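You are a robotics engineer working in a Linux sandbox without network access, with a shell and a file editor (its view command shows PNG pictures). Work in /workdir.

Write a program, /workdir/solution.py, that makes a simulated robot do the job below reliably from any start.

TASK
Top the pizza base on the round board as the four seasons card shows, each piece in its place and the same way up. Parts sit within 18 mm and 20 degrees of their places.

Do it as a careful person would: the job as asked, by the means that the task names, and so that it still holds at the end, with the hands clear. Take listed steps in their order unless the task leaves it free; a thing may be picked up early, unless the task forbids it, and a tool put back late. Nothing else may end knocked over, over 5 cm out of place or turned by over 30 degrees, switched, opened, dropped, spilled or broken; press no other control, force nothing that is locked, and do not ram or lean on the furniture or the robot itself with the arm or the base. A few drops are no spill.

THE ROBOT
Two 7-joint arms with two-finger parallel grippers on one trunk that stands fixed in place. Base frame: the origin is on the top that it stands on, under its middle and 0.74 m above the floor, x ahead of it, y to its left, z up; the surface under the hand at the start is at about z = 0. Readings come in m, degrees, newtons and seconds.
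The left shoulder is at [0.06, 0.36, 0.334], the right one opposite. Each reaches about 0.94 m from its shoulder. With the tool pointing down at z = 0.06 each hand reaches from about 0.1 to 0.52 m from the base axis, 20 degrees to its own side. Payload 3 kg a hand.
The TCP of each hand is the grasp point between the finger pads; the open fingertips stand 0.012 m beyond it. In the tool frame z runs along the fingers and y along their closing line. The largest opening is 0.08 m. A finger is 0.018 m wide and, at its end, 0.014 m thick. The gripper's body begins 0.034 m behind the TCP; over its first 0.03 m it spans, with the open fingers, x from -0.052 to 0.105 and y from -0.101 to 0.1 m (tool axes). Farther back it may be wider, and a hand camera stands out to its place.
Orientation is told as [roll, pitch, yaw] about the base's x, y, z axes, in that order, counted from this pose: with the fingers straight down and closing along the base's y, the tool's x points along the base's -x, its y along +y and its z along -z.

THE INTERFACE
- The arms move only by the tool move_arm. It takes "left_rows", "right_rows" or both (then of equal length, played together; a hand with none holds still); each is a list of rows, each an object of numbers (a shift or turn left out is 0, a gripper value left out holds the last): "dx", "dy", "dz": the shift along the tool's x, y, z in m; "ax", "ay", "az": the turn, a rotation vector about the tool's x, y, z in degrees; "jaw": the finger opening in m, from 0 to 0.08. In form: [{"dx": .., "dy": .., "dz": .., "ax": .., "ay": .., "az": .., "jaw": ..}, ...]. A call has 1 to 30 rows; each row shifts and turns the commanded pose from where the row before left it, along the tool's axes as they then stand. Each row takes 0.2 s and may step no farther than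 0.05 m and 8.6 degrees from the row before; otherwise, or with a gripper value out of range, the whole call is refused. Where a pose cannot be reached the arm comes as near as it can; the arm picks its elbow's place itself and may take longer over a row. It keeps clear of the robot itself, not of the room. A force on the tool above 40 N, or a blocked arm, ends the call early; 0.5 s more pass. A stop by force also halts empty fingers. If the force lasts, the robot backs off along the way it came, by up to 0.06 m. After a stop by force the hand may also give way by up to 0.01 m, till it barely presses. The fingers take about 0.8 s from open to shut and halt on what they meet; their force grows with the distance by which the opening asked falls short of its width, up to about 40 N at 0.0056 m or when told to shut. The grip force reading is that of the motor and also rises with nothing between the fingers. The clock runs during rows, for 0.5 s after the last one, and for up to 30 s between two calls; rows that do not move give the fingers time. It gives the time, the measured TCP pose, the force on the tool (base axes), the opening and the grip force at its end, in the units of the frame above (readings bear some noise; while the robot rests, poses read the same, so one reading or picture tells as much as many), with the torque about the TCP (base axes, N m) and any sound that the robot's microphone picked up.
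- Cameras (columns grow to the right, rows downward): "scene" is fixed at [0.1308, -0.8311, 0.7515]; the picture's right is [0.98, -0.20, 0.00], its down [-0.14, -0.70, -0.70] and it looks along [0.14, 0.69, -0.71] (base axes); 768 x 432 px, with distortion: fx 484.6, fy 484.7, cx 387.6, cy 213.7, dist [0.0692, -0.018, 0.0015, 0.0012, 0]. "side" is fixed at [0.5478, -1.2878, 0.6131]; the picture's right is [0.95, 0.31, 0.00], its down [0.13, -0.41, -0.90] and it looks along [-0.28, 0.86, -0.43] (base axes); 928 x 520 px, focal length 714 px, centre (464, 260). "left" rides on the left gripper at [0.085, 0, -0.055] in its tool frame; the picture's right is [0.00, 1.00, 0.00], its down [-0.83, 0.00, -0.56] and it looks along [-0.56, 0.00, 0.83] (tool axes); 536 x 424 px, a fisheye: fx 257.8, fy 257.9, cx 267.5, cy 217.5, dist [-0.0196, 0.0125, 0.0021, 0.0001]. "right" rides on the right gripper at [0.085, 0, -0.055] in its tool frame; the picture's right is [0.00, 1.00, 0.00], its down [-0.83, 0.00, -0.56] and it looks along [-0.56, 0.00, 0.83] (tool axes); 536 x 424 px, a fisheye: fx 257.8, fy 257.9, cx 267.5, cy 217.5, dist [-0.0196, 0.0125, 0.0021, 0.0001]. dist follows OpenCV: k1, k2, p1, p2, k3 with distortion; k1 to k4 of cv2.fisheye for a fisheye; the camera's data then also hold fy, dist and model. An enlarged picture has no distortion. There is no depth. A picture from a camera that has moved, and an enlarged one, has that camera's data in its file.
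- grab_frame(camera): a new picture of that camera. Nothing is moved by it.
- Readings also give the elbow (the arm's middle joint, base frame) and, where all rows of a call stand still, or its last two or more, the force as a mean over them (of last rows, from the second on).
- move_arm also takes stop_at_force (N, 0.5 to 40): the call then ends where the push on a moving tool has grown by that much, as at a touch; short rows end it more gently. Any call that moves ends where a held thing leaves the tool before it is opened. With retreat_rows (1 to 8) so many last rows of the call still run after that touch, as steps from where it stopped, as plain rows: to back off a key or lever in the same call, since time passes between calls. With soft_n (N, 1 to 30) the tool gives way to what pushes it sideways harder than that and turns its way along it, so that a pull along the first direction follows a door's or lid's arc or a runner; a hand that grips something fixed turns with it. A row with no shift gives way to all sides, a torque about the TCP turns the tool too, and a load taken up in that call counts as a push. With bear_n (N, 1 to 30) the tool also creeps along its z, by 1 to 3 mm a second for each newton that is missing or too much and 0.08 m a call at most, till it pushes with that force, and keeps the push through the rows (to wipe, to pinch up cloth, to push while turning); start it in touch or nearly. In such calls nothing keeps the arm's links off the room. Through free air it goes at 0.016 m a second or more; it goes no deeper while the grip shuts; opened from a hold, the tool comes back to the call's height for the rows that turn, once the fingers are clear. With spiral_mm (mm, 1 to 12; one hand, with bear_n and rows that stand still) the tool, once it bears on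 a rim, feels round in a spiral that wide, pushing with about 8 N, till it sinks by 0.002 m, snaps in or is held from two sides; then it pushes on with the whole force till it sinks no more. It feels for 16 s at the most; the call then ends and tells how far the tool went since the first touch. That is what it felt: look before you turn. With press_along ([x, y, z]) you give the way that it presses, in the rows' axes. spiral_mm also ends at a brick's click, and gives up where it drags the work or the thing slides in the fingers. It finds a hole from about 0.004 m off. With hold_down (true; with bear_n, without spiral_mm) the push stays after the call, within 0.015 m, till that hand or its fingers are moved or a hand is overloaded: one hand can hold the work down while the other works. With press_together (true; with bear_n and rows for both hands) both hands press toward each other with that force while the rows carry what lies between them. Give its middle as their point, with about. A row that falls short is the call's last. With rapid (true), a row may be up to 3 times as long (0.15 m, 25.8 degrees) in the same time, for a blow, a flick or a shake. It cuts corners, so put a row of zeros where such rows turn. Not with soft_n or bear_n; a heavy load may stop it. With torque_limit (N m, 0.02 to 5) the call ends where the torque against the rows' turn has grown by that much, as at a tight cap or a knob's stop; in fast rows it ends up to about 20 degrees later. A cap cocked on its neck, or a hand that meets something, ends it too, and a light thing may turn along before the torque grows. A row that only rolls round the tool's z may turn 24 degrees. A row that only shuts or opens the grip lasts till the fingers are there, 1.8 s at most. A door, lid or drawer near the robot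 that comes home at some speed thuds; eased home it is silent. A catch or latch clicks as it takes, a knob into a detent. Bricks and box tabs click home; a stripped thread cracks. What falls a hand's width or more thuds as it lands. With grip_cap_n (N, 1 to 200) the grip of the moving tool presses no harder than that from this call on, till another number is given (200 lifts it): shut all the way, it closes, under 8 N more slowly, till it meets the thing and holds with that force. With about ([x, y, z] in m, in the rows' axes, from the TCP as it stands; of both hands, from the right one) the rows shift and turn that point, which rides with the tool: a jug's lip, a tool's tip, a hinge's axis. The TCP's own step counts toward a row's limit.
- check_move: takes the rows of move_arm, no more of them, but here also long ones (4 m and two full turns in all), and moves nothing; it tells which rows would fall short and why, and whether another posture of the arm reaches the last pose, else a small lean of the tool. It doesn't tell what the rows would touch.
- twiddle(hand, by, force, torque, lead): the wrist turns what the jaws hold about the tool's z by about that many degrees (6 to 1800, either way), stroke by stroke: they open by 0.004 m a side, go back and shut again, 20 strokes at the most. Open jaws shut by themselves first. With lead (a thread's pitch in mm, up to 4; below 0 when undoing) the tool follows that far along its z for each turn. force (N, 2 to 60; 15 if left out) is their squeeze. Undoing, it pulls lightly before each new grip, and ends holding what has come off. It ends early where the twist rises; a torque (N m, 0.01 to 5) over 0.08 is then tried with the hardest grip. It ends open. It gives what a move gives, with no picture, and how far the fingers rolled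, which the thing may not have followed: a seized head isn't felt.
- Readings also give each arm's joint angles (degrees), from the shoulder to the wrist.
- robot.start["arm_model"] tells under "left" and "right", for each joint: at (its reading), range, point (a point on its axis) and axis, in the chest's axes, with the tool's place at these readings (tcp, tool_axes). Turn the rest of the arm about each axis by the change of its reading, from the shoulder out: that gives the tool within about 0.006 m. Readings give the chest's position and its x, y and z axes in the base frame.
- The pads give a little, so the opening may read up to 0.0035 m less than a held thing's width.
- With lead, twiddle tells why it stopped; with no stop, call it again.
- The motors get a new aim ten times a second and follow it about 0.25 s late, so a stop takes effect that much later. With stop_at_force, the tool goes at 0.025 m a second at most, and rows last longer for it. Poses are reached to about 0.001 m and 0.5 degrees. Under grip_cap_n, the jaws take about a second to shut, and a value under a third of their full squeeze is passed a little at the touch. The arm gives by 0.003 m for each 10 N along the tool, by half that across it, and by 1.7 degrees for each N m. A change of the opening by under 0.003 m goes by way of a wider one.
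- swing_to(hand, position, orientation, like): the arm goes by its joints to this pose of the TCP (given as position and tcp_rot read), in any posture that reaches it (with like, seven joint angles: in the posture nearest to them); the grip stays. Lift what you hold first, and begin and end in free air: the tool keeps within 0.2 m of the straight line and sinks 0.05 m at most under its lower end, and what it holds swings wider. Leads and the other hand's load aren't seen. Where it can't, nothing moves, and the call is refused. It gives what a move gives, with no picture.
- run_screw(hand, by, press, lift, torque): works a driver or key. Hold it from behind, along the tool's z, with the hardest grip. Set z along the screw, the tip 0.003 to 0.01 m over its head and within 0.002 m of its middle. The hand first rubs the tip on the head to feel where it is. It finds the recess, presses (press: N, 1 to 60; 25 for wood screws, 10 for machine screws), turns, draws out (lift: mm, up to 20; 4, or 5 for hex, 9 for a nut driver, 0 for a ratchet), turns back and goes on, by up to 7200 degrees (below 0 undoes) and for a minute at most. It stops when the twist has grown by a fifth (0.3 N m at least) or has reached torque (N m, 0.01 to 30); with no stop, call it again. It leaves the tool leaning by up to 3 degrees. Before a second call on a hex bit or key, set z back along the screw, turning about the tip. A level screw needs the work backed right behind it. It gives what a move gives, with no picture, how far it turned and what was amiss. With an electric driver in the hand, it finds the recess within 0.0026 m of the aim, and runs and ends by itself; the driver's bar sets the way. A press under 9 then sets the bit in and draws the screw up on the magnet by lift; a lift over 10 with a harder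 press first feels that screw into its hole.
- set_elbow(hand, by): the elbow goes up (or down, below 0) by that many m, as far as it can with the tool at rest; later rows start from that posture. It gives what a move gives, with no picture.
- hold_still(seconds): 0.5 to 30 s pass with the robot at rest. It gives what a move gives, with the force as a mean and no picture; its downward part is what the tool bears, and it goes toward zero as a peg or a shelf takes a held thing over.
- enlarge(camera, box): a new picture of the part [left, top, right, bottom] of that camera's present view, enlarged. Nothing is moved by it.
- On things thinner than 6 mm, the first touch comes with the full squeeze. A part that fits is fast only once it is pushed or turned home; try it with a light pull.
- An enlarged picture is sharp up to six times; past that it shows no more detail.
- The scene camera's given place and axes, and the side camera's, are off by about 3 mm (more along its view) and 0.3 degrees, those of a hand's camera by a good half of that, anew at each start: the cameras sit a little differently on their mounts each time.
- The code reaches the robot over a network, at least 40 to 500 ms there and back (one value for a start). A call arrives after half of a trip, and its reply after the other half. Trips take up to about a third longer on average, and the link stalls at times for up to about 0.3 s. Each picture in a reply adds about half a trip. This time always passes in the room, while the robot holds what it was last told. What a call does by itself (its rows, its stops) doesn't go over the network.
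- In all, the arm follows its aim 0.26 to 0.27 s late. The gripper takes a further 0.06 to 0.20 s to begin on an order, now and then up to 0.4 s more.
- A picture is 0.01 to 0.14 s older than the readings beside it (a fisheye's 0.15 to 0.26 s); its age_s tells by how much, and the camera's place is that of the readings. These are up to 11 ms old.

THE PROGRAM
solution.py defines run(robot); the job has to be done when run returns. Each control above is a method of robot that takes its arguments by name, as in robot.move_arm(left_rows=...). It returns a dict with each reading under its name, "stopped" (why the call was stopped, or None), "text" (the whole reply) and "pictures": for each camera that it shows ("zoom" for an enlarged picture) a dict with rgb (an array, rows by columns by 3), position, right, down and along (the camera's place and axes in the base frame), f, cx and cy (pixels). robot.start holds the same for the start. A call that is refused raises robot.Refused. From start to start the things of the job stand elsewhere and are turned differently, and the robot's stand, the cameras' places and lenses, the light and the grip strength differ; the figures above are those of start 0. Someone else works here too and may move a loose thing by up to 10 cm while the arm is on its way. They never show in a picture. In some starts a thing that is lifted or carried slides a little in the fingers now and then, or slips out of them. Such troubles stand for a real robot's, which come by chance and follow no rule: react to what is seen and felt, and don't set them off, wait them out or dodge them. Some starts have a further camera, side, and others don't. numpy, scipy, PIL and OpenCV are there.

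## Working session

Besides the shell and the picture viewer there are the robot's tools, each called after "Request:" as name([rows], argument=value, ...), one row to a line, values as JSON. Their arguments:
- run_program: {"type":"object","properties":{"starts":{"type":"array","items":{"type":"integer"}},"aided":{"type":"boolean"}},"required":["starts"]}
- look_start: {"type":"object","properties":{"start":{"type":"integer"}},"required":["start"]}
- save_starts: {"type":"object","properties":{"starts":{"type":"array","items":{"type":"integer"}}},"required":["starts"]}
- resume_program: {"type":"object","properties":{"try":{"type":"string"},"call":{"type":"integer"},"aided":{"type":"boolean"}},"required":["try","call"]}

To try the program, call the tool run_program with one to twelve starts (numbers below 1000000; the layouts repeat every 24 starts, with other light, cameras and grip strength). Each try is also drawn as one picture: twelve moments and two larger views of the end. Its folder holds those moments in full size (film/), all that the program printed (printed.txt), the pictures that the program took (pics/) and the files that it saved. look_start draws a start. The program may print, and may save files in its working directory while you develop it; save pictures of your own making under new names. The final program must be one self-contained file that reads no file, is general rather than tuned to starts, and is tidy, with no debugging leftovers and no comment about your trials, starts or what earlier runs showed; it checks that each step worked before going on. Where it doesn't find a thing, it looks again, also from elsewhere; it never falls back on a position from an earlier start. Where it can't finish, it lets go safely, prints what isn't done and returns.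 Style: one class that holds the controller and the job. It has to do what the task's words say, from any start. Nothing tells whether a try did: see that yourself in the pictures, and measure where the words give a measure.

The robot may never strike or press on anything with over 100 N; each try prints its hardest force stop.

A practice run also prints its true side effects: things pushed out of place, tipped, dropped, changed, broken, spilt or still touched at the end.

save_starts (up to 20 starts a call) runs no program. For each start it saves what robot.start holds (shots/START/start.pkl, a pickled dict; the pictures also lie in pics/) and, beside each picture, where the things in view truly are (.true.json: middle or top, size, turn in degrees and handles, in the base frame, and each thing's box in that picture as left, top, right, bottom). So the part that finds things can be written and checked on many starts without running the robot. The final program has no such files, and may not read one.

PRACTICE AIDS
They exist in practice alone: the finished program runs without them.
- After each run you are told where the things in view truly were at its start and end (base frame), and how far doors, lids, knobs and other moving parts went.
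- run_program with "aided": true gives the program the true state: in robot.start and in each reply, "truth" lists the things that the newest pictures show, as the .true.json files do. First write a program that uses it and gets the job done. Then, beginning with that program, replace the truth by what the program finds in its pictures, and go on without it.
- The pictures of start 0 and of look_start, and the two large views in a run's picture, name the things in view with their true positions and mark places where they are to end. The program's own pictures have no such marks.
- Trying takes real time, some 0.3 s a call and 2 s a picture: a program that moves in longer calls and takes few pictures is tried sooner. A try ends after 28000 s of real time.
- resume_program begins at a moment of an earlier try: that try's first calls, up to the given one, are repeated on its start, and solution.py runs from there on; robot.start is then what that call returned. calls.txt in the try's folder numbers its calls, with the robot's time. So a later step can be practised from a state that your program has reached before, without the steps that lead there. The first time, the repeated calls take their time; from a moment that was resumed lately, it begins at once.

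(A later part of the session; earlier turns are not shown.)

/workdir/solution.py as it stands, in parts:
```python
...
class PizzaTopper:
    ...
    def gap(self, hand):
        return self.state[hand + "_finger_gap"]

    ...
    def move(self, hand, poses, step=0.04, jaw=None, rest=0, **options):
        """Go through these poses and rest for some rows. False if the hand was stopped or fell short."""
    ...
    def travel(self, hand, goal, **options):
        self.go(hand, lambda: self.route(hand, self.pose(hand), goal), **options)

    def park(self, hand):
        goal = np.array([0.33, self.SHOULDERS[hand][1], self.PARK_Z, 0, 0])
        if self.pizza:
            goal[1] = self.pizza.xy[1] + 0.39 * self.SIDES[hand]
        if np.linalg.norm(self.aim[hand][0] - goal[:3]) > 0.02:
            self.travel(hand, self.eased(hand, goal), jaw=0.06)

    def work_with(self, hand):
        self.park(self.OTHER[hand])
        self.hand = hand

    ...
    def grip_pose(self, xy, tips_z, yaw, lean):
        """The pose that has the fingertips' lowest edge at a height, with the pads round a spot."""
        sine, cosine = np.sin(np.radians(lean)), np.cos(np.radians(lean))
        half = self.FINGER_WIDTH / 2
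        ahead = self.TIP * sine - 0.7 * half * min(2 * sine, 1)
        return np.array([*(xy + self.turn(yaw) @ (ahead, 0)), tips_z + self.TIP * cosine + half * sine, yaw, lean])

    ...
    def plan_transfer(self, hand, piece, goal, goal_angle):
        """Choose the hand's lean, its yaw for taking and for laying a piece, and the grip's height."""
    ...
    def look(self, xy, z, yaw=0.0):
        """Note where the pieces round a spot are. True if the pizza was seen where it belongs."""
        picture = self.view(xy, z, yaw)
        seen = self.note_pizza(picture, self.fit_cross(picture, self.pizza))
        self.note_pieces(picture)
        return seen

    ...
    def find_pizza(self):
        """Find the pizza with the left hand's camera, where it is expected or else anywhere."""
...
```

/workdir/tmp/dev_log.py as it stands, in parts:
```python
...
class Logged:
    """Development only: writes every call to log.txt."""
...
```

```bash
cd /workdir && ls runs/014_start71 | grep -v pkl; for d in runs/013_* runs/014_* runs/015_*; do echo $d; grep -E "grip_cap_n': 4" -A3 $d/log.txt | grep -E "move_arm" | sed 's/q=\[[^]]*\]//; s/pos=.*gap/gap/' | awk '{printf "%s %s %s%s%s", $1,$7,$8, ($0 ~ /STOP/ ? "STOP":""), ($0 ~ /grip_cap/ ? "* ; " : " ; ")} END{print ""}'; done | cut -c1-700; grep -n "def shut" -A8 runs/014_start71/solution.py | head -30; grep -n "grip_cap" runs/014_start71/solution.py
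```

```text
calls.txt
film
film.png
pics
printed.txt
solution.py
runs/013_start0

runs/014_start26

runs/014_start27

runs/014_start28

runs/014_start33

runs/014_start38

runs/014_start41

runs/014_start58

runs/014_start71

runs/015_start28
19 gap=0.0339 g=6.2* ; 20 gap=0.0324 g=3.2 ; 22 gap=0.0324 g=3.4 ; 36 gap=0.0327 g=3.1* ; 37 gap=0.0323 g=2.4 ; 39 gap=0.0323 g=2.9 ; 52 gap=0.0337 g=6.9* ; 53 gap=0.0332 g=2.0 ; 55 gap=0.0333 g=1.8 ; 69 gap=0.0332 g=6.1* ; 70 gap=0.0322 g=3.7 ; 72 gap=0.0322 g=3.4 ; 
runs/015_start41
19 gap=0.0336 g=6.6* ; 20 gap=0.0305 g=5.2 ; 22 gap=0.0305 g=5.8 ; 35 gap=0.0001 g=0.0* ; 36 gap=0.0001 g=0.0 ; 38 gap=0.0001 g=0.1 ; 52 gap=0.0324 g=6.3* ; 53 gap=0.0318 g=3.9 ; 55 gap=0.0318 g=3.3 ; 69 gap=0.0327 g=2.3* ; 70 gap=0.0325 g=2.9 ; 72 gap=0.0325 g=2.6 ; 
555:        self.move(hand, [], jaw=0.0, grip_cap_n=shape.force)grep: runs/013_start0/log.txt: No such file or directory
grep: runs/014_start26/log.txt: No such file or directory
grep: runs/014_start27/log.txt: No such file or directory
grep: runs/014_start28/log.txt: No such file or directory
grep: runs/014_start33/log.txt: No such file or directory
grep: runs/014_start38/log.txt: No such file or directory
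grep: runs/014_start41/log.txt: No such file or directory
grep: runs/014_start58/log.txt: No such file or directory
grep: runs/014_start71/log.txt: No such file or directory
```

```bash
cd /workdir && cat > tmp/probe_mozz.py <<'E'

class Probe(Dev):
    USE_TRUTH = True
    def run(self):
        self.find_pizza(); self.look(self.pizza.xy, 0.2)
        for hand in self.SIDES: self.trays[hand] = Record(xy=self.pizza.xy + (0, 0.26 * self.SIDES[hand]), angle=0)
        pieces = sorted((p for p in self.pieces if p.kind == 'mozzarella'), key=lambda p: -p.xy[1])
        for piece, (cap, jaw) in zip(pieces, [(1, 0), (2, 0), (2, 0.0315), (3, 0)]):
            hand = 'left' if piece.xy[1] > self.pizza.xy[1] else 'right'
            self.work_with(hand)
            piece.floor = self.TRAY_Z
            plan = self.plan_transfer(hand, piece, piece.xy, 0)
            pose = lambda z: self.grip_pose(plan.origin, z, plan.take_yaw, plan.lean)
            self.travel(hand, pose(0.04), jaw=0.046); self.move(hand, [pose(plan.take_z)], step=0.005, stop_at_force=3)
            out = ['%s cap %s jaw %s:' % (hand[0], cap, jaw)]
            def note(tag=''):
                out.append('%s%.1f/%.1f%s' % (tag, self.gap(hand) * 1000, self.state[hand + '_grip_force'], '!' if self.state['stopped'] else ''))
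            t = self.state['t']
            self.move(hand, [], jaw=jaw, grip_cap_n=cap); note('%.1fs ' % (self.state['t'] - t))
            for _ in range(3): self.move(hand, []); note()
            self.move(hand, [pose(0.03)], step=0.01); note('up ')
            self.move(hand, [pose(plan.take_z + 0.001)], step=0.005); note('dn ')
            for c in (3, 4, 5, 6, 7, 8, 10, 12):
                self.move(hand, [], jaw=0, grip_cap_n=c, rest=3); note('[%d]' % c)
            print(' '.join(out))
            self.move(hand, [], jaw=0.046); self.move(hand, [pose(0.05)])
        self.park(self.hand)

def run(robot):
    Probe(Logged(robot)).run()
E
cat src/[a-h]_*.py tmp/dev_log.py tmp/dev_truth.py tmp/probe_mozz.py > solution.py
```

```text
(no output)
```

Request:
run_program(starts=[112,71], aided=true)

```text
start 112: the program ran to its end; ended at 118 s after 79 calls; force stops 0; side effects: seasons mozzarella0 broken; seasons mozzarella1 broken; seasons mozzarella2 broken; picture: runs/020_start112/film.png
truly, at the start (base frame, m): mozzarella slice middle [0.24, -0.456, 0.015], turned -96.0 degrees; sausage slice middle [0.306, -0.463, 0.014], turned -59.0 degrees; sausage slice middle [0.372, -0.47, 0.014], turned -22.0 degrees; sausage slice middle [0.437, -0.477, 0.014], turned 15.0 degrees; mozzarella slice middle [0.254, 0.114, 0.015], turned -34.0 degrees; black olive middle [0.32, 0.11, 0.017], turned 3.0 degrees; black olive middle [0.386, 0.106, 0.017], turned 40.0 degrees; black olive middle [0.452, 0.102, 0.017], turned 77.0 degrees; mozzarella slice middle [0.247, 0.05, 0.015], turned 26.0 degrees; mushroom cap middle [0.313, 0.046, 0.016], turned 63.0 degrees; mushroom cap middle [0.379, 0.042, 0.016], turned 100.0 degrees;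 mushroom cap middle [0.445, 0.038, 0.016], turned 137.0 degrees; mozzarella slice middle [0.25, -0.393, 0.015], turned 84.0 degrees; tomato half middle [0.316, -0.4, 0.016], turned 121.0 degrees; tomato half middle [0.381, -0.406, 0.016], turned 158.0 degrees; tomato half middle [0.447, -0.413, 0.016], turned -165.0 degrees
truly, at the end (base frame, m): mozzarella slice middle [0.24, -0.455, 0.015], turned -96.0 degrees; sausage slice middle [0.306, -0.463, 0.014], turned -59.0 degrees; sausage slice middle [0.372, -0.47, 0.014], turned -22.0 degrees; sausage slice middle [0.437, -0.477, 0.014], turned 15.0 degrees; mozzarella slice middle [0.254, 0.114, 0.015], turned -34.0 degrees; black olive middle [0.32, 0.11, 0.017], turned 3.0 degrees; black olive middle [0.386, 0.106, 0.017], turned 40.0 degrees; black olive middle [0.452, 0.102, 0.017], turned 77.0 degrees; mozzarella slice middle [0.247, 0.05, 0.015], turned 27.0 degrees; mushroom cap middle [0.313, 0.046, 0.016], turned 63.0 degrees; mushroom cap middle [0.379, 0.042, 0.016], turned 100.0 degrees; mushroom cap middle [0.445, 0.038, 0.016], turned 137.0 degrees; mozzarella slice middle [0.25, -0.394, 0.015], turned 84.0 degrees; tomato half middle [0.316, -0.4, 0.016], turned 121.0 degrees; tomato half middle [0.381, -0.406, 0.016], turned 158.0 degrees; tomato half middle [0.447, -0.413, 0.016], turned -165.0 degrees
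l cap 1 jaw 0: 1.5s 34.6/8.2 32.9/1.8 32.9/2.2 32.9/2.2 up 32.9/2.5 dn 32.9/2.1 [3]32.9/1.7 [4]29.6/0.2 [5]28.3/4.7 [6]28.3/5.3 [7]28.3/4.9 [8]28.0/5.7 [10]26.7/7.3 [12]24.7/9.7
l cap 2 jaw 0: 1.7s 33.5/5.2 32.6/2.6 32.6/2.8 32.6/2.8 up 32.6/2.5 dn 32.6/2.5 [3]32.6/2.5 [4]32.6/2.8 [5]31.9/3.6 [6]31.9/3.4 [7]31.0/4.2 [8]30.7/5.5 [10]29.2/7.6 [12]27.7/11.4
r cap 2 jaw 0.0315: 2.3s 33.4/4.5 32.7/2.3 32.7/3.1 32.7/2.8 up 32.7/2.5 dn 32.7/2.4 [3]32.7/2.7 [4]32.7/2.3 [5]29.0/11.1 [6]28.3/6.0 [7]28.3/6.5 [8]28.3/6.5 [10]27.5/8.4 [12]27.2/9.7
r cap 3 jaw 0: 2.3s 32.0/6.1 31.8/3.5 31.8/4.2 31.8/4.0 up 31.8/3.8 dn 31.8/4.1 [3]31.8/4.0 [4]31.8/3.8 [5]31.8/3.5 [6]31.8/3.7 [7]30.0/5.5 [8]30.0/4.9 [10]27.6/7.6 [12]25.6/9.4

start 71: the program ran to its end; ended at 119 s after 79 calls; force stops 1, the hardest at 40 N; side effects: seasons mozzarella1 broken; seasons mozzarella3 broken; picture: runs/020_start71/film.png
truly, at the start (base frame, m): mozzarella slice middle [0.262, -0.47, 0.015], turned -87.0 degrees; sausage slice middle [0.328, -0.467, 0.014], turned -50.0 degrees; sausage slice middle [0.394, -0.463, 0.014], turned -13.0 degrees; sausage slice middle [0.46, -0.46, 0.014], turned 24.0 degrees; mozzarella slice middle [0.192, 0.087, 0.015], turned -24.0 degrees; black olive middle [0.258, 0.094, 0.017], turned 13.0 degrees; black olive middle [0.324, 0.101, 0.017], turned 50.0 degrees; black olive middle [0.389, 0.107, 0.017], turned 87.0 degrees; mozzarella slice middle [0.196, 0.023, 0.015], turned 36.0 degrees; mushroom cap middle [0.262, 0.03, 0.016], turned 73.0 degrees; mushroom cap middle [0.327, 0.037, 0.016], turned 110.0 degrees; mushroom cap middle [0.393, 0.043, 0.016], turned 147.0 degrees; mozzarella slice middle [0.262, -0.406, 0.015],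 turned 93.0 degrees; tomato half middle [0.328, -0.403, 0.016], turned 130.0 degrees; tomato half middle [0.393, -0.399, 0.016], turned 167.0 degrees; tomato half middle [0.459, -0.396, 0.016], turned -156.0 degrees
truly, at the end (base frame, m): mozzarella slice middle [0.263, -0.471, 0.015], turned -87.0 degrees; sausage slice middle [0.328, -0.467, 0.014], turned -50.0 degrees; sausage slice middle [0.394, -0.463, 0.014], turned -13.0 degrees; sausage slice middle [0.46, -0.46, 0.014], turned 24.0 degrees; mozzarella slice middle [0.192, 0.086, 0.015], turned -25.0 degrees; black olive middle [0.258, 0.094, 0.017], turned 13.0 degrees; black olive middle [0.324, 0.101, 0.017], turned 50.0 degrees; black olive middle [0.389, 0.107, 0.017], turned 87.0 degrees; mozzarella slice middle [0.197, 0.024, 0.014], turned 41.0 degrees; mushroom cap middle [0.262, 0.03, 0.016], turned 73.0 degrees; mushroom cap middle [0.327, 0.037, 0.016], turned 110.0 degrees; mushroom cap middle [0.393, 0.043, 0.016], turned 147.0 degrees; mozzarella slice middle [0.261, -0.406, 0.015], turned 93.0 degrees; tomato half middle [0.328, -0.402, 0.016], turned 130.0 degrees; tomato half middle [0.394, -0.399, 0.016], turned 167.0 degrees; tomato half middle [0.46, -0.396, 0.016], turned -156.0 degrees
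l cap 1 jaw 0: 1.7s 36.3/0.9 30.4/7.3 28.0/7.7 29.0/3.8 up 29.6/3.6 dn 29.5/4.0 [3]29.5/4.6 [4]29.5/4.3 [5]29.5/3.8 [6]29.5/4.4 [7]29.0/5.0 [8]28.5/6.3 [10]27.6/7.8 [12]26.7/8.9
l cap 2 jaw 0: 2.2s 33.8/1.2 33.8/1.9 33.8/1.0 33.8/1.7 up 29.3/0.1! dn 0.7/0.2! [3]0.0/4.0 [4]0.0/4.8 [5]0.0/4.3 [6]0.0/4.6 [7]0.0/4.2 [8]0.0/4.0 [10]0.0/4.1 [12]0.0/4.4
r cap 2 jaw 0.0315: 1.5s 33.8/5.8 32.9/2.5 33.0/2.8 33.0/3.1 up 33.0/3.0 dn 33.0/2.3 [3]33.0/2.7 [4]33.0/3.0 [5]29.0/5.2 [6]28.5/5.5 [7]28.5/5.9 [8]28.5/5.3 [10]27.8/7.2 [12]25.7/8.6
r cap 3 jaw 0: 1.7s 35.2/2.7 35.1/2.2 35.1/1.9 35.1/2.6 up 35.2/1.4 dn 24.5/0.1! [3]0.2/28.7 [4]0.2/28.9 [5]0.2/28.5 [6]0.2/28.8 [7]0.2/28.5 [8]0.2/28.9 [10]0.2/29.1 [12]0.2/28.6
```

```bash
cd /workdir && cat > tmp/probe_jaw.py <<'E'
def run(robot):
    def mv(rows, **k):
        s = robot.move_arm(left_rows=rows, **k); return s
    def show(s, t): return '%.1fs %.1f/%.1f' % (s['t'] - t, s['left_finger_gap'] * 1000, s['left_grip_force'])
    sign = 1
    for cap, jaw in ((1, 0), (2, 0), (4, 0), (7, 0), (20, 0), (1, 0.01), (2, 0.01), (7, 0.01)):
        t = mv([{'jaw': 0.08}], grip_cap_n=200)['t']; t = mv([{'dz': 0.0}])['t']
        out = []
        for i in range(3):
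            sign = -sign
            out.append(show(mv([{'dz': 0.002 * sign, 'jaw': jaw}], grip_cap_n=cap), t))
        print(cap, jaw, ' | '.join(out))
    for stepj, dz in ((0.001, 0), (0.001, 0.001), (0.0031, 0), (0.0031, 0.001)):
        t = mv([{'jaw': 0.06}], grip_cap_n=4)['t']; t = mv([{'dz': 0.0}])['t']
        s = mv([{'jaw': 0.06 - stepj * (i + 1), 'dz': dz * (-1) ** i} for i in range(8)])
        print('ramp', stepj, dz, show(s, t), show(mv([{'dz': 0.0}]), t))
    print(s['text'][:900])
E
cp tmp/probe_jaw.py solution.py
```

```text
(no output)
```

Request:
run_program(starts=[112], aided=true)

```text
start 112: the program ran to its end; ended at 67 s after 56 calls; force stops 0; side effects: none; picture: runs/021_start112/film.png
truly, at the start (base frame, m): mozzarella slice middle [0.24, -0.456, 0.015], turned -96.0 degrees; sausage slice middle [0.306, -0.463, 0.014], turned -59.0 degrees; sausage slice middle [0.372, -0.47, 0.014], turned -22.0 degrees; sausage slice middle [0.437, -0.477, 0.014], turned 15.0 degrees; mozzarella slice middle [0.254, 0.114, 0.015], turned -34.0 degrees; black olive middle [0.32, 0.11, 0.017], turned 3.0 degrees; black olive middle [0.386, 0.106, 0.017], turned 40.0 degrees; black olive middle [0.452, 0.102, 0.017], turned 77.0 degrees; mozzarella slice middle [0.247, 0.05, 0.015], turned 26.0 degrees; mushroom cap middle [0.313, 0.046, 0.016], turned 63.0 degrees; mushroom cap middle [0.379, 0.042, 0.016], turned 100.0 degrees; mushroom cap middle [0.445, 0.038, 0.016], turned 137.0 degrees; mozzarella slice middle [0.25, -0.393, 0.015], turned 84.0 degrees; tomato half middle [0.316, -0.4, 0.016], turned 121.0 degrees; tomato half middle [0.381, -0.406, 0.016], turned 158.0 degrees; tomato half middle [0.447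, -0.413, 0.016], turned -165.0 degrees
truly, at the end (base frame, m): mozzarella slice middle [0.24, -0.456, 0.015], turned -96.0 degrees; sausage slice middle [0.306, -0.463, 0.014], turned -59.0 degrees; sausage slice middle [0.372, -0.47, 0.014], turned -22.0 degrees; sausage slice middle [0.437, -0.477, 0.014], turned 15.0 degrees; mozzarella slice middle [0.254, 0.114, 0.015], turned -34.0 degrees; black olive middle [0.32, 0.11, 0.017], turned 3.0 degrees; black olive middle [0.386, 0.106, 0.017], turned 40.0 degrees; black olive middle [0.452, 0.102, 0.017], turned 77.0 degrees; mozzarella slice middle [0.247, 0.05, 0.015], turned 26.0 degrees; mushroom cap middle [0.313, 0.046, 0.016], turned 63.0 degrees; mushroom cap middle [0.379, 0.042, 0.016], turned 100.0 degrees; mushroom cap middle [0.445, 0.038, 0.016], turned 137.0 degrees; mozzarella slice middle [0.25, -0.393, 0.015], turned 84.0 degrees; tomato half middle [0.316, -0.4, 0.016], turned 121.0 degrees; tomato half middle [0.381, -0.406, 0.016], turned 158.0 degrees; tomato half middle [0.447, -0.413, 0.016], turned -165.0 degrees
1 0 1.5s 63.8/0.0 | 2.4s 48.9/0.0 | 3.3s 36.6/0.2
2 0 1.5s 64.0/0.0 | 2.4s 51.9/0.0 | 3.3s 36.6/0.0
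4 0 1.5s 65.8/0.1 | 2.4s 51.5/0.0 | 3.3s 38.9/0.1
7 0 1.5s 63.1/0.0 | 2.4s 49.7/0.2 | 3.3s 37.6/0.2
20 0 1.4s 49.7/0.0 | 2.3s 27.2/0.1 | 3.3s 2.9/0.2
1 0.01 1.4s 63.5/0.0 | 2.3s 51.2/0.1 | 3.2s 36.5/0.0
2 0.01 1.4s 65.5/0.1 | 2.5s 50.4/0.1 | 3.5s 35.2/0.2
7 0.01 1.4s 63.8/0.1 | 2.3s 51.6/0.1 | 3.2s 37.0/0.1
ramp 0.001 0 2.4s 52.0/0.1 3.3s 52.0/0.1
ramp 0.001 0.001 2.8s 51.8/0.2 3.7s 51.8/0.1
ramp 0.0031 0 2.9s 33.9/0.0 4.3s 33.9/0.0
ramp 0.0031 0.001 2.3s 34.6/0.1 3.2s 34.6/0.1
t: 66.2
left_position: [0.5872, -0.0314, 0.3199]
left_tcp_rot: [0.0, -0.1, -0.2]
left_contact_force: [0.0, -0.1, 0.3]
left_moment: [0.0, -0.03, -0.04]
left_finger_gap: 0.0346
left_grip_force: 0.1
left_joint angles: [32.4, 19.6, 4.9, 93.9, -1.9, 66.5, 37.6]
left_elbow: [0.2142, 0.258, 0.6015]
right_position: [0.3953, -0.5404, 0.2936]
right_tcp_rot: [0.0, 0.0, 0.0]
right_contact_force: [-1.1, 0.6, -0.5]
right_moment: [0.02, 0.02, -0.02]
right_finger_gap: 0.0802
right_grip_force: 0.1
right_joint angles: [-29.2, -26.8, 1.0, 151.8, 0.5, 55.0, -28.7]
right_elbow: [-0.0025, -0.3239, 0.6524]
left joints allow a turn about the tool's z of: [270.0, -80.0]
chest position: [0.0, 0.0001, 0.3341]
chest axes: [[1.0, 0.0, 0.0], [0.0, 1.0, 0.0], [0.0, 0.0, 1.0]]
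```

```bash
cd /workdir && cat > tmp/probe_mozz.py <<'E'

class Probe(Dev):
    USE_TRUTH = True
    def run(self):
        self.find_pizza(); self.look(self.pizza.xy, 0.2)
        for hand in self.SIDES: self.trays[hand] = Record(xy=self.pizza.xy + (0, 0.26 * self.SIDES[hand]), angle=0)
        pieces = sorted((p for p in self.pieces if p.kind == 'mozzarella'), key=lambda p: -p.xy[1])
        for piece, mode in zip(pieces, 'ABCD'):
            hand = 'left' if piece.xy[1] > self.pizza.xy[1] else 'right'
            self.work_with(hand)
            piece.floor = self.TRAY_Z
            plan = self.plan_transfer(hand, piece, piece.xy, 0)
            pose = lambda z: self.grip_pose(plan.origin, z, plan.take_yaw, plan.lean)
            self.travel(hand, pose(0.04), jaw=0.051); self.move(hand, [pose(plan.take_z)], step=0.005, stop_at_force=3)
            out = [mode]
            def note(tag=''):
                out.append('%s%.1f/%.1f%s' % (tag, self.gap(hand) * 1000, self.state[hand + '_grip_force'], '!' if self.state['stopped'] else ''))
            for i in range(8):
                if mode == 'A': self.move(hand, [], jaw=0.0315, grip_cap_n=7)
                else:
                    ramp = np.linspace(0.040, 0.030, 11) if mode == 'C' else np.linspace(0.040, 0.032, 13)
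                    self.state = self.robot.move_arm(**{hand + '_rows': [{'jaw': float(j)} for j in ramp]}, grip_cap_n=7)
                note()
                if mode in 'BD':
                    self.move(hand, [pose(0.03)], step=0.01); note('^')
                    self.move(hand, [pose(plan.take_z + 0.0005)], step=0.005)
                self.move(hand, [], jaw=0.051)
            print(' '.join(out))
            self.move(hand, [pose(0.05)])
        self.park(self.hand)

def run(robot):
    Probe(Logged(robot)).run()
E
cat src/[a-h]_*.py tmp/dev_log.py tmp/dev_truth.py tmp/probe_mozz.py > solution.py
```

```text
(no output)
```

Request:
run_program(starts=[112,71,41], aided=true)

```text
start 112: the program ran to its end; ended at 245 s after 115 calls; force stops 0; side effects: seasons mozzarella0 broken; seasons mozzarella1 broken; seasons mozzarella2 broken; seasons mozzarella3 broken; picture: runs/022_start112/film.png
truly, at the start (base frame, m): mozzarella slice middle [0.24, -0.456, 0.015], turned -96.0 degrees; sausage slice middle [0.306, -0.463, 0.014], turned -59.0 degrees; sausage slice middle [0.372, -0.47, 0.014], turned -22.0 degrees; sausage slice middle [0.437, -0.477, 0.014], turned 15.0 degrees; mozzarella slice middle [0.254, 0.114, 0.015], turned -34.0 degrees; black olive middle [0.32, 0.11, 0.017], turned 3.0 degrees; black olive middle [0.386, 0.106, 0.017], turned 40.0 degrees; black olive middle [0.452, 0.102, 0.017], turned 77.0 degrees; mozzarella slice middle [0.247, 0.05, 0.015], turned 26.0 degrees; mushroom cap middle [0.313, 0.046, 0.016], turned 63.0 degrees; mushroom cap middle [0.379, 0.042, 0.016], turned 100.0 degrees; mushroom cap middle [0.445, 0.038, 0.016], turned 137.0 degrees; mozzarella slice middle [0.25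, -0.393, 0.015], turned 84.0 degrees; tomato half middle [0.316, -0.4, 0.016], turned 121.0 degrees; tomato half middle [0.381, -0.406, 0.016], turned 158.0 degrees; tomato half middle [0.447, -0.413, 0.016], turned -165.0 degrees
truly, at the end (base frame, m): mozzarella slice middle [0.233, -0.454, 0.015], turned -107.0 degrees; sausage slice middle [0.306, -0.463, 0.014], turned -59.0 degrees; sausage slice middle [0.372, -0.47, 0.014], turned -22.0 degrees; sausage slice middle [0.437, -0.477, 0.014], turned 15.0 degrees; mozzarella slice middle [0.255, 0.114, 0.015], turned -34.0 degrees; black olive middle [0.32, 0.11, 0.017], turned 3.0 degrees; black olive middle [0.386, 0.106, 0.017], turned 40.0 degrees; black olive middle [0.452, 0.102, 0.017], turned 77.0 degrees; mozzarella slice middle [0.242, 0.051, 0.013], turned 35.0 degrees; mushroom cap middle [0.313, 0.046, 0.016], turned 63.0 degrees; mushroom cap middle [0.379, 0.042, 0.016], turned 100.0 degrees; mushroom cap middle [0.445, 0.038, 0.016], turned 137.0 degrees; mozzarella slice middle [0.25, -0.392, 0.015], turned 80.0 degrees; tomato half middle [0.316, -0.4, 0.016], turned 121.0 degrees; tomato half middle [0.381, -0.406, 0.016], turned 158.0 degrees; tomato half middle [0.447, -0.413, 0.016], turned -165.0 degrees
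A 31.7/0.0! 26.8/19.0 31.3/1.0 31.5/0.7 33.7/0.0 32.8/0.2 32.9/0.1 26.3/17.0
B 36.3/0.1! ^32.2/0.0 30.6/1.8 ^32.7/0.1 32.2/0.6 ^32.2/0.3 35.2/0.0 ^32.3/0.8 25.7/12.6 ^32.1/0.1 32.3/1.6 ^32.2/1.2 34.1/0.1 ^33.7/0.0 31.8/1.2 ^31.8/0.3
C 30.2/2.5! 30.3/2.0 30.3/0.6 32.0/0.0! 30.3/0.1! 30.1/1.6 29.7/2.0 29.9/0.0!
D 32.5/0.6 ^32.5/0.4 31.8/0.9 ^32.1/0.1 33.6/0.1 ^31.8/0.0 32.0/0.4 ^32.0/0.3 32.1/0.4 ^32.1/0.6 35.3/0.1 ^32.2/0.1 34.0/0.1 ^31.9/0.1 31.6/0.1 ^31.6/0.5

start 71: the program ran to its end; ended at 249 s after 115 calls; force stops 0; side effects: seasons mozzarella0 broken; seasons mozzarella1 broken; seasons mozzarella2 broken; seasons mozzarella3 broken; picture: runs/022_start71/film.png
truly, at the start (base frame, m): mozzarella slice middle [0.262, -0.47, 0.015], turned -87.0 degrees; sausage slice middle [0.328, -0.467, 0.014], turned -50.0 degrees; sausage slice middle [0.394, -0.463, 0.014], turned -13.0 degrees; sausage slice middle [0.46, -0.46, 0.014], turned 24.0 degrees; mozzarella slice middle [0.192, 0.087, 0.015], turned -24.0 degrees; black olive middle [0.258, 0.094, 0.017], turned 13.0 degrees; black olive middle [0.324, 0.101, 0.017], turned 50.0 degrees; black olive middle [0.389, 0.107, 0.017], turned 87.0 degrees; mozzarella slice middle [0.196, 0.023, 0.015], turned 36.0 degrees; mushroom cap middle [0.262, 0.03, 0.016], turned 73.0 degrees; mushroom cap middle [0.327, 0.037, 0.016], turned 110.0 degrees; mushroom cap middle [0.393, 0.043, 0.016], turned 147.0 degrees; mozzarella slice middle [0.262, -0.406, 0.015], turned 93.0 degrees; tomato half middle [0.328, -0.403, 0.016], turned 130.0 degrees; tomato half middle [0.393, -0.399, 0.016], turned 167.0 degrees; tomato half middle [0.459, -0.396, 0.016], turned -156.0 degrees
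truly, at the end (base frame, m): mozzarella slice middle [0.265, -0.47, 0.015], turned -80.0 degrees; sausage slice middle [0.328, -0.467, 0.014], turned -50.0 degrees; sausage slice middle [0.394, -0.463, 0.014], turned -13.0 degrees; sausage slice middle [0.46, -0.46, 0.014], turned 24.0 degrees; mozzarella slice middle [0.192, 0.086, 0.015], turned -25.0 degrees; black olive middle [0.258, 0.094, 0.017], turned 13.0 degrees; black olive middle [0.324, 0.101, 0.017], turned 50.0 degrees; black olive middle [0.389, 0.107, 0.017], turned 87.0 degrees; mozzarella slice middle [0.195, 0.023, 0.015], turned 40.0 degrees; mushroom cap middle [0.262, 0.03, 0.016], turned 73.0 degrees; mushroom cap middle [0.327, 0.037, 0.016], turned 110.0 degrees; mushroom cap middle [0.393, 0.043, 0.016], turned 147.0 degrees; mozzarella slice middle [0.262, -0.408, 0.015], turned 95.0 degrees; tomato half middle [0.328, -0.403, 0.016], turned 130.0 degrees; tomato half middle [0.394, -0.399, 0.016], turned 167.0 degrees; tomato half middle [0.459, -0.396, 0.016], turned -156.0 degrees
A 43.5/0.1! 31.9/3.5 32.3/7.8 32.0/1.7 33.3/0.0 30.7/4.6 32.8/0.1 30.9/5.6
B 32.3/0.6 ^32.3/0.7 32.0/1.2 ^32.0/0.2! 33.0/9.6 ^31.8/0.0 33.6/0.0 ^33.6/0.0 33.4/0.0 ^31.4/0.0 32.7/0.1 ^32.7/0.0 32.6/0.1 ^32.6/0.0 31.5/0.3 ^31.5/0.3
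C 30.7/3.4 29.9/2.8 33.3/0.1! 30.0/0.0 30.3/0.2 30.6/0.2 30.5/0.1 30.7/0.0
D 32.9/2.4 ^32.9/3.0 32.5/3.1! ^32.4/3.1 33.4/5.7 ^32.8/2.9 32.6/2.9 ^32.6/2.6 31.8/0.1! ^32.3/0.5 32.1/1.5 ^31.5/1.0! 35.3/0.0! ^32.6/0.1 32.5/1.1 ^32.3/0.5

start 41: the program ran to its end; ended at 264 s after 115 calls; force stops 0; side effects: seasons mozzarella0 broken; seasons mozzarella2 broken; seasons mozzarella3 broken; picture: runs/022_start41/film.png
truly, at the start (base frame, m): mozzarella slice middle [0.242, -0.465, 0.015], turned -88.0 degrees; sausage slice middle [0.308, -0.463, 0.014], turned -51.0 degrees; sausage slice middle [0.374, -0.461, 0.014], turned -14.0 degrees; sausage slice middle [0.44, -0.459, 0.014], turned 23.0 degrees; mozzarella slice middle [0.19, 0.116, 0.015], turned -33.0 degrees; black olive middle [0.256, 0.112, 0.017], turned 4.0 degrees; black olive middle [0.322, 0.109, 0.017], turned 41.0 degrees; black olive middle [0.388, 0.105, 0.017], turned 78.0 degrees; mozzarella slice middle [0.183, 0.052, 0.015], turned 27.0 degrees; mushroom cap middle [0.249, 0.049, 0.016], turned 64.0 degrees; mushroom cap middle [0.315, 0.045, 0.016], turned 101.0 degrees; mushroom cap middle [0.381, 0.041, 0.016], turned 138.0 degrees; mozzarella slice middle [0.243, -0.401, 0.015], turned 92.0 degrees; tomato half middle [0.309, -0.399, 0.016], turned 129.0 degrees; tomato half middle [0.375, -0.397, 0.016], turned 166.0 degrees; tomato half middle [0.441, -0.395, 0.016], turned -157.0 degrees
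truly, at the end (base frame, m): mozzarella slice middle [0.24, -0.464, 0.015], turned -83.0 degrees; sausage slice middle [0.308, -0.463, 0.014], turned -51.0 degrees; sausage slice middle [0.374, -0.461, 0.014], turned -14.0 degrees; sausage slice middle [0.44, -0.459, 0.014], turned 23.0 degrees; mozzarella slice middle [0.19, 0.115, 0.015], turned -32.0 degrees; black olive middle [0.255, 0.11, 0.017], turned 5.0 degrees; black olive middle [0.321, 0.107, 0.017], turned 42.0 degrees; black olive middle [0.386, 0.104, 0.017], turned 79.0 degrees; mozzarella slice middle [0.182, 0.052, 0.015], turned 13.0 degrees; mushroom cap middle [0.249, 0.046, 0.016], turned 65.0 degrees; mushroom cap middle [0.315, 0.043, 0.016], turned 102.0 degrees; mushroom cap middle [0.381, 0.04, 0.016], turned 139.0 degrees; mozzarella slice middle [0.244, -0.401, 0.015], turned 94.0 degrees; tomato half middle [0.309, -0.399, 0.016], turned 129.0 degrees; tomato half middle [0.375, -0.397, 0.016], turned 166.0 degrees; tomato half middle [0.441, -0.395, 0.016], turned -157.0 degrees
A 33.1/2.8 32.4/7.7 32.0/2.3 31.6/1.8! 31.4/1.2 31.1/1.2! 31.5/1.4! 32.0/1.7
B 32.6/3.0 ^32.6/3.2 36.2/0.1 ^32.3/1.8 31.9/1.8! ^31.9/1.9 32.2/2.6 ^32.2/1.4 31.8/0.0! ^32.1/0.6 37.2/0.1! ^34.7/0.0 32.3/0.1 ^34.1/0.0 33.9/0.0 ^32.0/0.1
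C 31.1/5.6 31.7/4.4 30.6/5.4 30.5/4.7 30.5/2.5 24.7/12.9! 31.2/4.0! 29.6/0.0
D 32.4/1.1 ^32.3/0.8 34.0/0.0 ^36.1/0.2 31.4/2.2 ^32.1/0.7! 32.1/7.4 ^32.0/0.1 32.2/0.6 ^32.2/1.0 33.2/0.0 ^33.1/0.1 30.4/2.2 ^32.3/0.1 31.7/0.5 ^31.7/0.2
```

```bash
cd /workdir && python3 - <<'E'
s=open('tmp/probe_mozz.py').read()
a=s.index("                if mode == 'A'"); b=s.index("                self.move(hand, [], jaw=0.051)")
s=s[:a]+"""                if mode == 'A': self.move(hand, [], jaw=0, grip_cap_n=1)
                if mode == 'B': self.move(hand, [], jaw=0, grip_cap_n=2.5)
                if mode == 'C': self.move(hand, [], jaw=0.040, grip_cap_n=200); self.move(hand, [], jaw=0.0335)
                if mode == 'D': self.move(hand, [], jaw=0.0335, grip_cap_n=200)
                note()
                self.move(hand, [], rest=4); note('>')
"""+s[b:]
open('tmp/probe_mozz.py','w').write(s)
E
cat src/[a-h]_*.py tmp/dev_log.py tmp/dev_truth.py tmp/probe_mozz.py > solution.py
```

```text
(no output)
```

Request:
run_program(starts=[112,71], aided=true)

```text
start 112: the program ran to its end; ended at 193 s after 123 calls; force stops 0; side effects: seasons mozzarella1 broken; seasons mozzarella3 broken; picture: runs/023_start112/film.png
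truly, at the start (base frame, m): mozzarella slice middle [0.24, -0.456, 0.015], turned -96.0 degrees; sausage slice middle [0.306, -0.463, 0.014], turned -59.0 degrees; sausage slice middle [0.372, -0.47, 0.014], turned -22.0 degrees; sausage slice middle [0.437, -0.477, 0.014], turned 15.0 degrees; mozzarella slice middle [0.254, 0.114, 0.015], turned -34.0 degrees; black olive middle [0.32, 0.11, 0.017], turned 3.0 degrees; black olive middle [0.386, 0.106, 0.017], turned 40.0 degrees; black olive middle [0.452, 0.102, 0.017], turned 77.0 degrees; mozzarella slice middle [0.247, 0.05, 0.015], turned 26.0 degrees; mushroom cap middle [0.313, 0.046, 0.016], turned 63.0 degrees; mushroom cap middle [0.379, 0.042, 0.016], turned 100.0 degrees; mushroom cap middle [0.445, 0.038, 0.016], turned 137.0 degrees; mozzarella slice middle [0.25, -0.393, 0.015], turned 84.0 degrees; tomato half middle [0.316, -0.4, 0.016], turned 121.0 degrees; tomato half middle [0.381, -0.406, 0.016], turned 158.0 degrees; tomato half middle [0.447, -0.413, 0.016], turned -165.0 degrees
truly, at the end (base frame, m): mozzarella slice middle [0.241, -0.456, 0.015], turned -97.0 degrees; sausage slice middle [0.306, -0.463, 0.014], turned -59.0 degrees; sausage slice middle [0.372, -0.47, 0.014], turned -22.0 degrees; sausage slice middle [0.437, -0.477, 0.014], turned 15.0 degrees; mozzarella slice middle [0.254, 0.114, 0.015], turned -31.0 degrees; black olive middle [0.32, 0.11, 0.017], turned 3.0 degrees; black olive middle [0.386, 0.106, 0.017], turned 40.0 degrees; black olive middle [0.452, 0.102, 0.017], turned 77.0 degrees; mozzarella slice middle [0.247, 0.051, 0.015], turned 29.0 degrees; mushroom cap middle [0.313, 0.047, 0.016], turned 63.0 degrees; mushroom cap middle [0.379,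 0.043, 0.016], turned 100.0 degrees; mushroom cap middle [0.445, 0.038, 0.016], turned 137.0 degrees; mozzarella slice middle [0.25, -0.392, 0.015], turned 81.0 degrees; tomato half middle [0.316, -0.4, 0.016], turned 121.0 degrees; tomato half middle [0.381, -0.406, 0.016], turned 158.0 degrees; tomato half middle [0.447, -0.413, 0.016], turned -165.0 degrees
A 35.2/0.7 >31.1/4.0 35.1/0.8 >30.5/2.3 35.3/0.9 >29.7/11.3 32.0/3.4 >31.3/2.7 30.6/11.6 >28.9/4.2 32.4/1.0 >32.2/0.8 31.9/2.0 >31.9/1.1 32.3/1.2 >32.3/0.5
B 32.9/5.5 >32.3/3.5 33.2/5.7 >32.4/3.4 32.0/4.6 >31.8/3.7 34.6/1.8 >30.9/4.9 34.4/1.8 >30.6/5.3 33.4/3.3 >33.2/2.2 32.9/5.3 >32.2/2.9 34.1/2.2 >29.1/12.0
C 33.9/0.1! >33.7/1.4 33.7/1.0 >33.7/0.7 34.0/2.0! >36.1/0.0! 33.7/1.2! >33.7/1.7 33.7/1.0 >33.8/1.3! 33.0/0.2! >33.4/0.8 33.6/0.0! >33.5/0.3 29.1/19.0 >33.5/0.5
D 34.2/2.0 >34.2/2.0 33.6/1.7! >33.6/2.5 34.0/2.2 >34.0/1.7 33.8/2.2! >33.8/2.2 34.1/1.9 >34.1/1.8 33.2/3.2 >36.8/0.0! 35.9/0.0! >33.6/1.5 34.8/5.9! >33.8/2.1

start 71: the program ran to its end; ended at 209 s after 123 calls; force stops 0; side effects: seasons mozzarella2 broken; seasons mozzarella3 broken; picture: runs/023_start71/film.png
truly, at the start (base frame, m): mozzarella slice middle [0.262, -0.47, 0.015], turned -87.0 degrees; sausage slice middle [0.328, -0.467, 0.014], turned -50.0 degrees; sausage slice middle [0.394, -0.463, 0.014], turned -13.0 degrees; sausage slice middle [0.46, -0.46, 0.014], turned 24.0 degrees; mozzarella slice middle [0.192, 0.087, 0.015], turned -24.0 degrees; black olive middle [0.258, 0.094, 0.017], turned 13.0 degrees; black olive middle [0.324, 0.101, 0.017], turned 50.0 degrees; black olive middle [0.389, 0.107, 0.017], turned 87.0 degrees; mozzarella slice middle [0.196, 0.023, 0.015], turned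 36.0 degrees; mushroom cap middle [0.262, 0.03, 0.016], turned 73.0 degrees; mushroom cap middle [0.327, 0.037, 0.016], turned 110.0 degrees; mushroom cap middle [0.393, 0.043, 0.016], turned 147.0 degrees; mozzarella slice middle [0.262, -0.406, 0.015], turned 93.0 degrees; tomato half middle [0.328, -0.403, 0.016], turned 130.0 degrees; tomato half middle [0.393, -0.399, 0.016], turned 167.0 degrees; tomato half middle [0.459, -0.396, 0.016], turned -156.0 degrees
truly, at the end (base frame, m): mozzarella slice middle [0.262, -0.471, 0.015], turned -85.0 degrees; sausage slice middle [0.328, -0.466, 0.014], turned -50.0 degrees; sausage slice middle [0.394, -0.463, 0.014], turned -13.0 degrees; sausage slice middle [0.46, -0.46, 0.014], turned 24.0 degrees; mozzarella slice middle [0.193, 0.087, 0.015], turned -25.0 degrees; black olive middle [0.259, 0.095, 0.017], turned 13.0 degrees; black olive middle [0.325, 0.101, 0.017], turned 50.0 degrees; black olive middle [0.39, 0.108, 0.017], turned 87.0 degrees; mozzarella slice middle [0.196, 0.024, 0.015], turned 35.0 degrees; mushroom cap middle [0.263, 0.031, 0.016], turned 73.0 degrees; mushroom cap middle [0.328, 0.037, 0.016], turned 110.0 degrees; mushroom cap middle [0.394, 0.044, 0.016], turned 147.0 degrees; mozzarella slice middle [0.262, -0.406, 0.015], turned 94.0 degrees; tomato half middle [0.328, -0.403, 0.016], turned 130.0 degrees; tomato half middle [0.393, -0.399, 0.016], turned 167.0 degrees; tomato half middle [0.459, -0.396, 0.016], turned -156.0 degrees
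A 35.3/0.6 >35.3/0.9 35.5/0.6 >35.5/0.9 36.4/0.6 >32.6/2.7 33.7/5.7 >32.6/3.0 35.6/0.6 >35.6/0.7 35.5/0.6 >35.5/1.2 36.0/1.1 >36.0/1.0 35.3/0.7 >35.3/1.2
B 34.1/1.5 >27.3/9.7 32.1/8.1 >27.8/4.4 31.0/10.6 >27.0/5.1 31.3/0.4 >26.2/0.0 28.5/1.9 >27.3/3.3 27.3/8.0 >27.1/5.0 30.0/1.8 >27.3/4.4 27.2/0.3 >27.1/5.3
C 33.9/0.2! >33.5/2.0 33.3/0.0! >33.5/0.2 33.7/0.8 >33.6/0.0 33.6/0.0 >33.6/0.7 33.7/0.1 >33.7/0.6 33.7/0.2 >33.8/0.5 33.6/0.3 >33.6/0.3 34.0/0.0 >34.0/0.2
D 33.9/2.5! >33.9/1.7 33.7/2.7! >33.6/2.4 34.0/1.8! >34.0/2.2 33.9/2.2! >33.9/2.3 33.3/10.1 >33.8/0.5! 34.0/0.7 >33.8/0.5 33.7/1.2 >33.9/0.4 34.2/0.8 >33.9/0.9
```

```bash
cd /workdir && python3 - <<'E'
s=open('tmp/probe_mozz.py').read()
a=s.index("            for i in range(8):"); b=s.index("            print(' '.join(out))")
s=s[:a]+"""            cap, jaw = dict(A=(1, 0.0315), B=(2, 0.0315), C=(1, 0.033), D=(2, 0.030))[mode]
            for i in range(8):
                self.move(hand, [], jaw=jaw, grip_cap_n=cap)
                note()
                self.move(hand, [], rest=12); note('>')
                self.move(hand, [], jaw=0.046)
"""+s[b:]
open('tmp/probe_mozz.py','w').write(s)
E
cat src/[a-h]_*.py tmp/dev_log.py tmp/dev_truth.py tmp/probe_mozz.py > solution.py
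```

```text
(no output)
```

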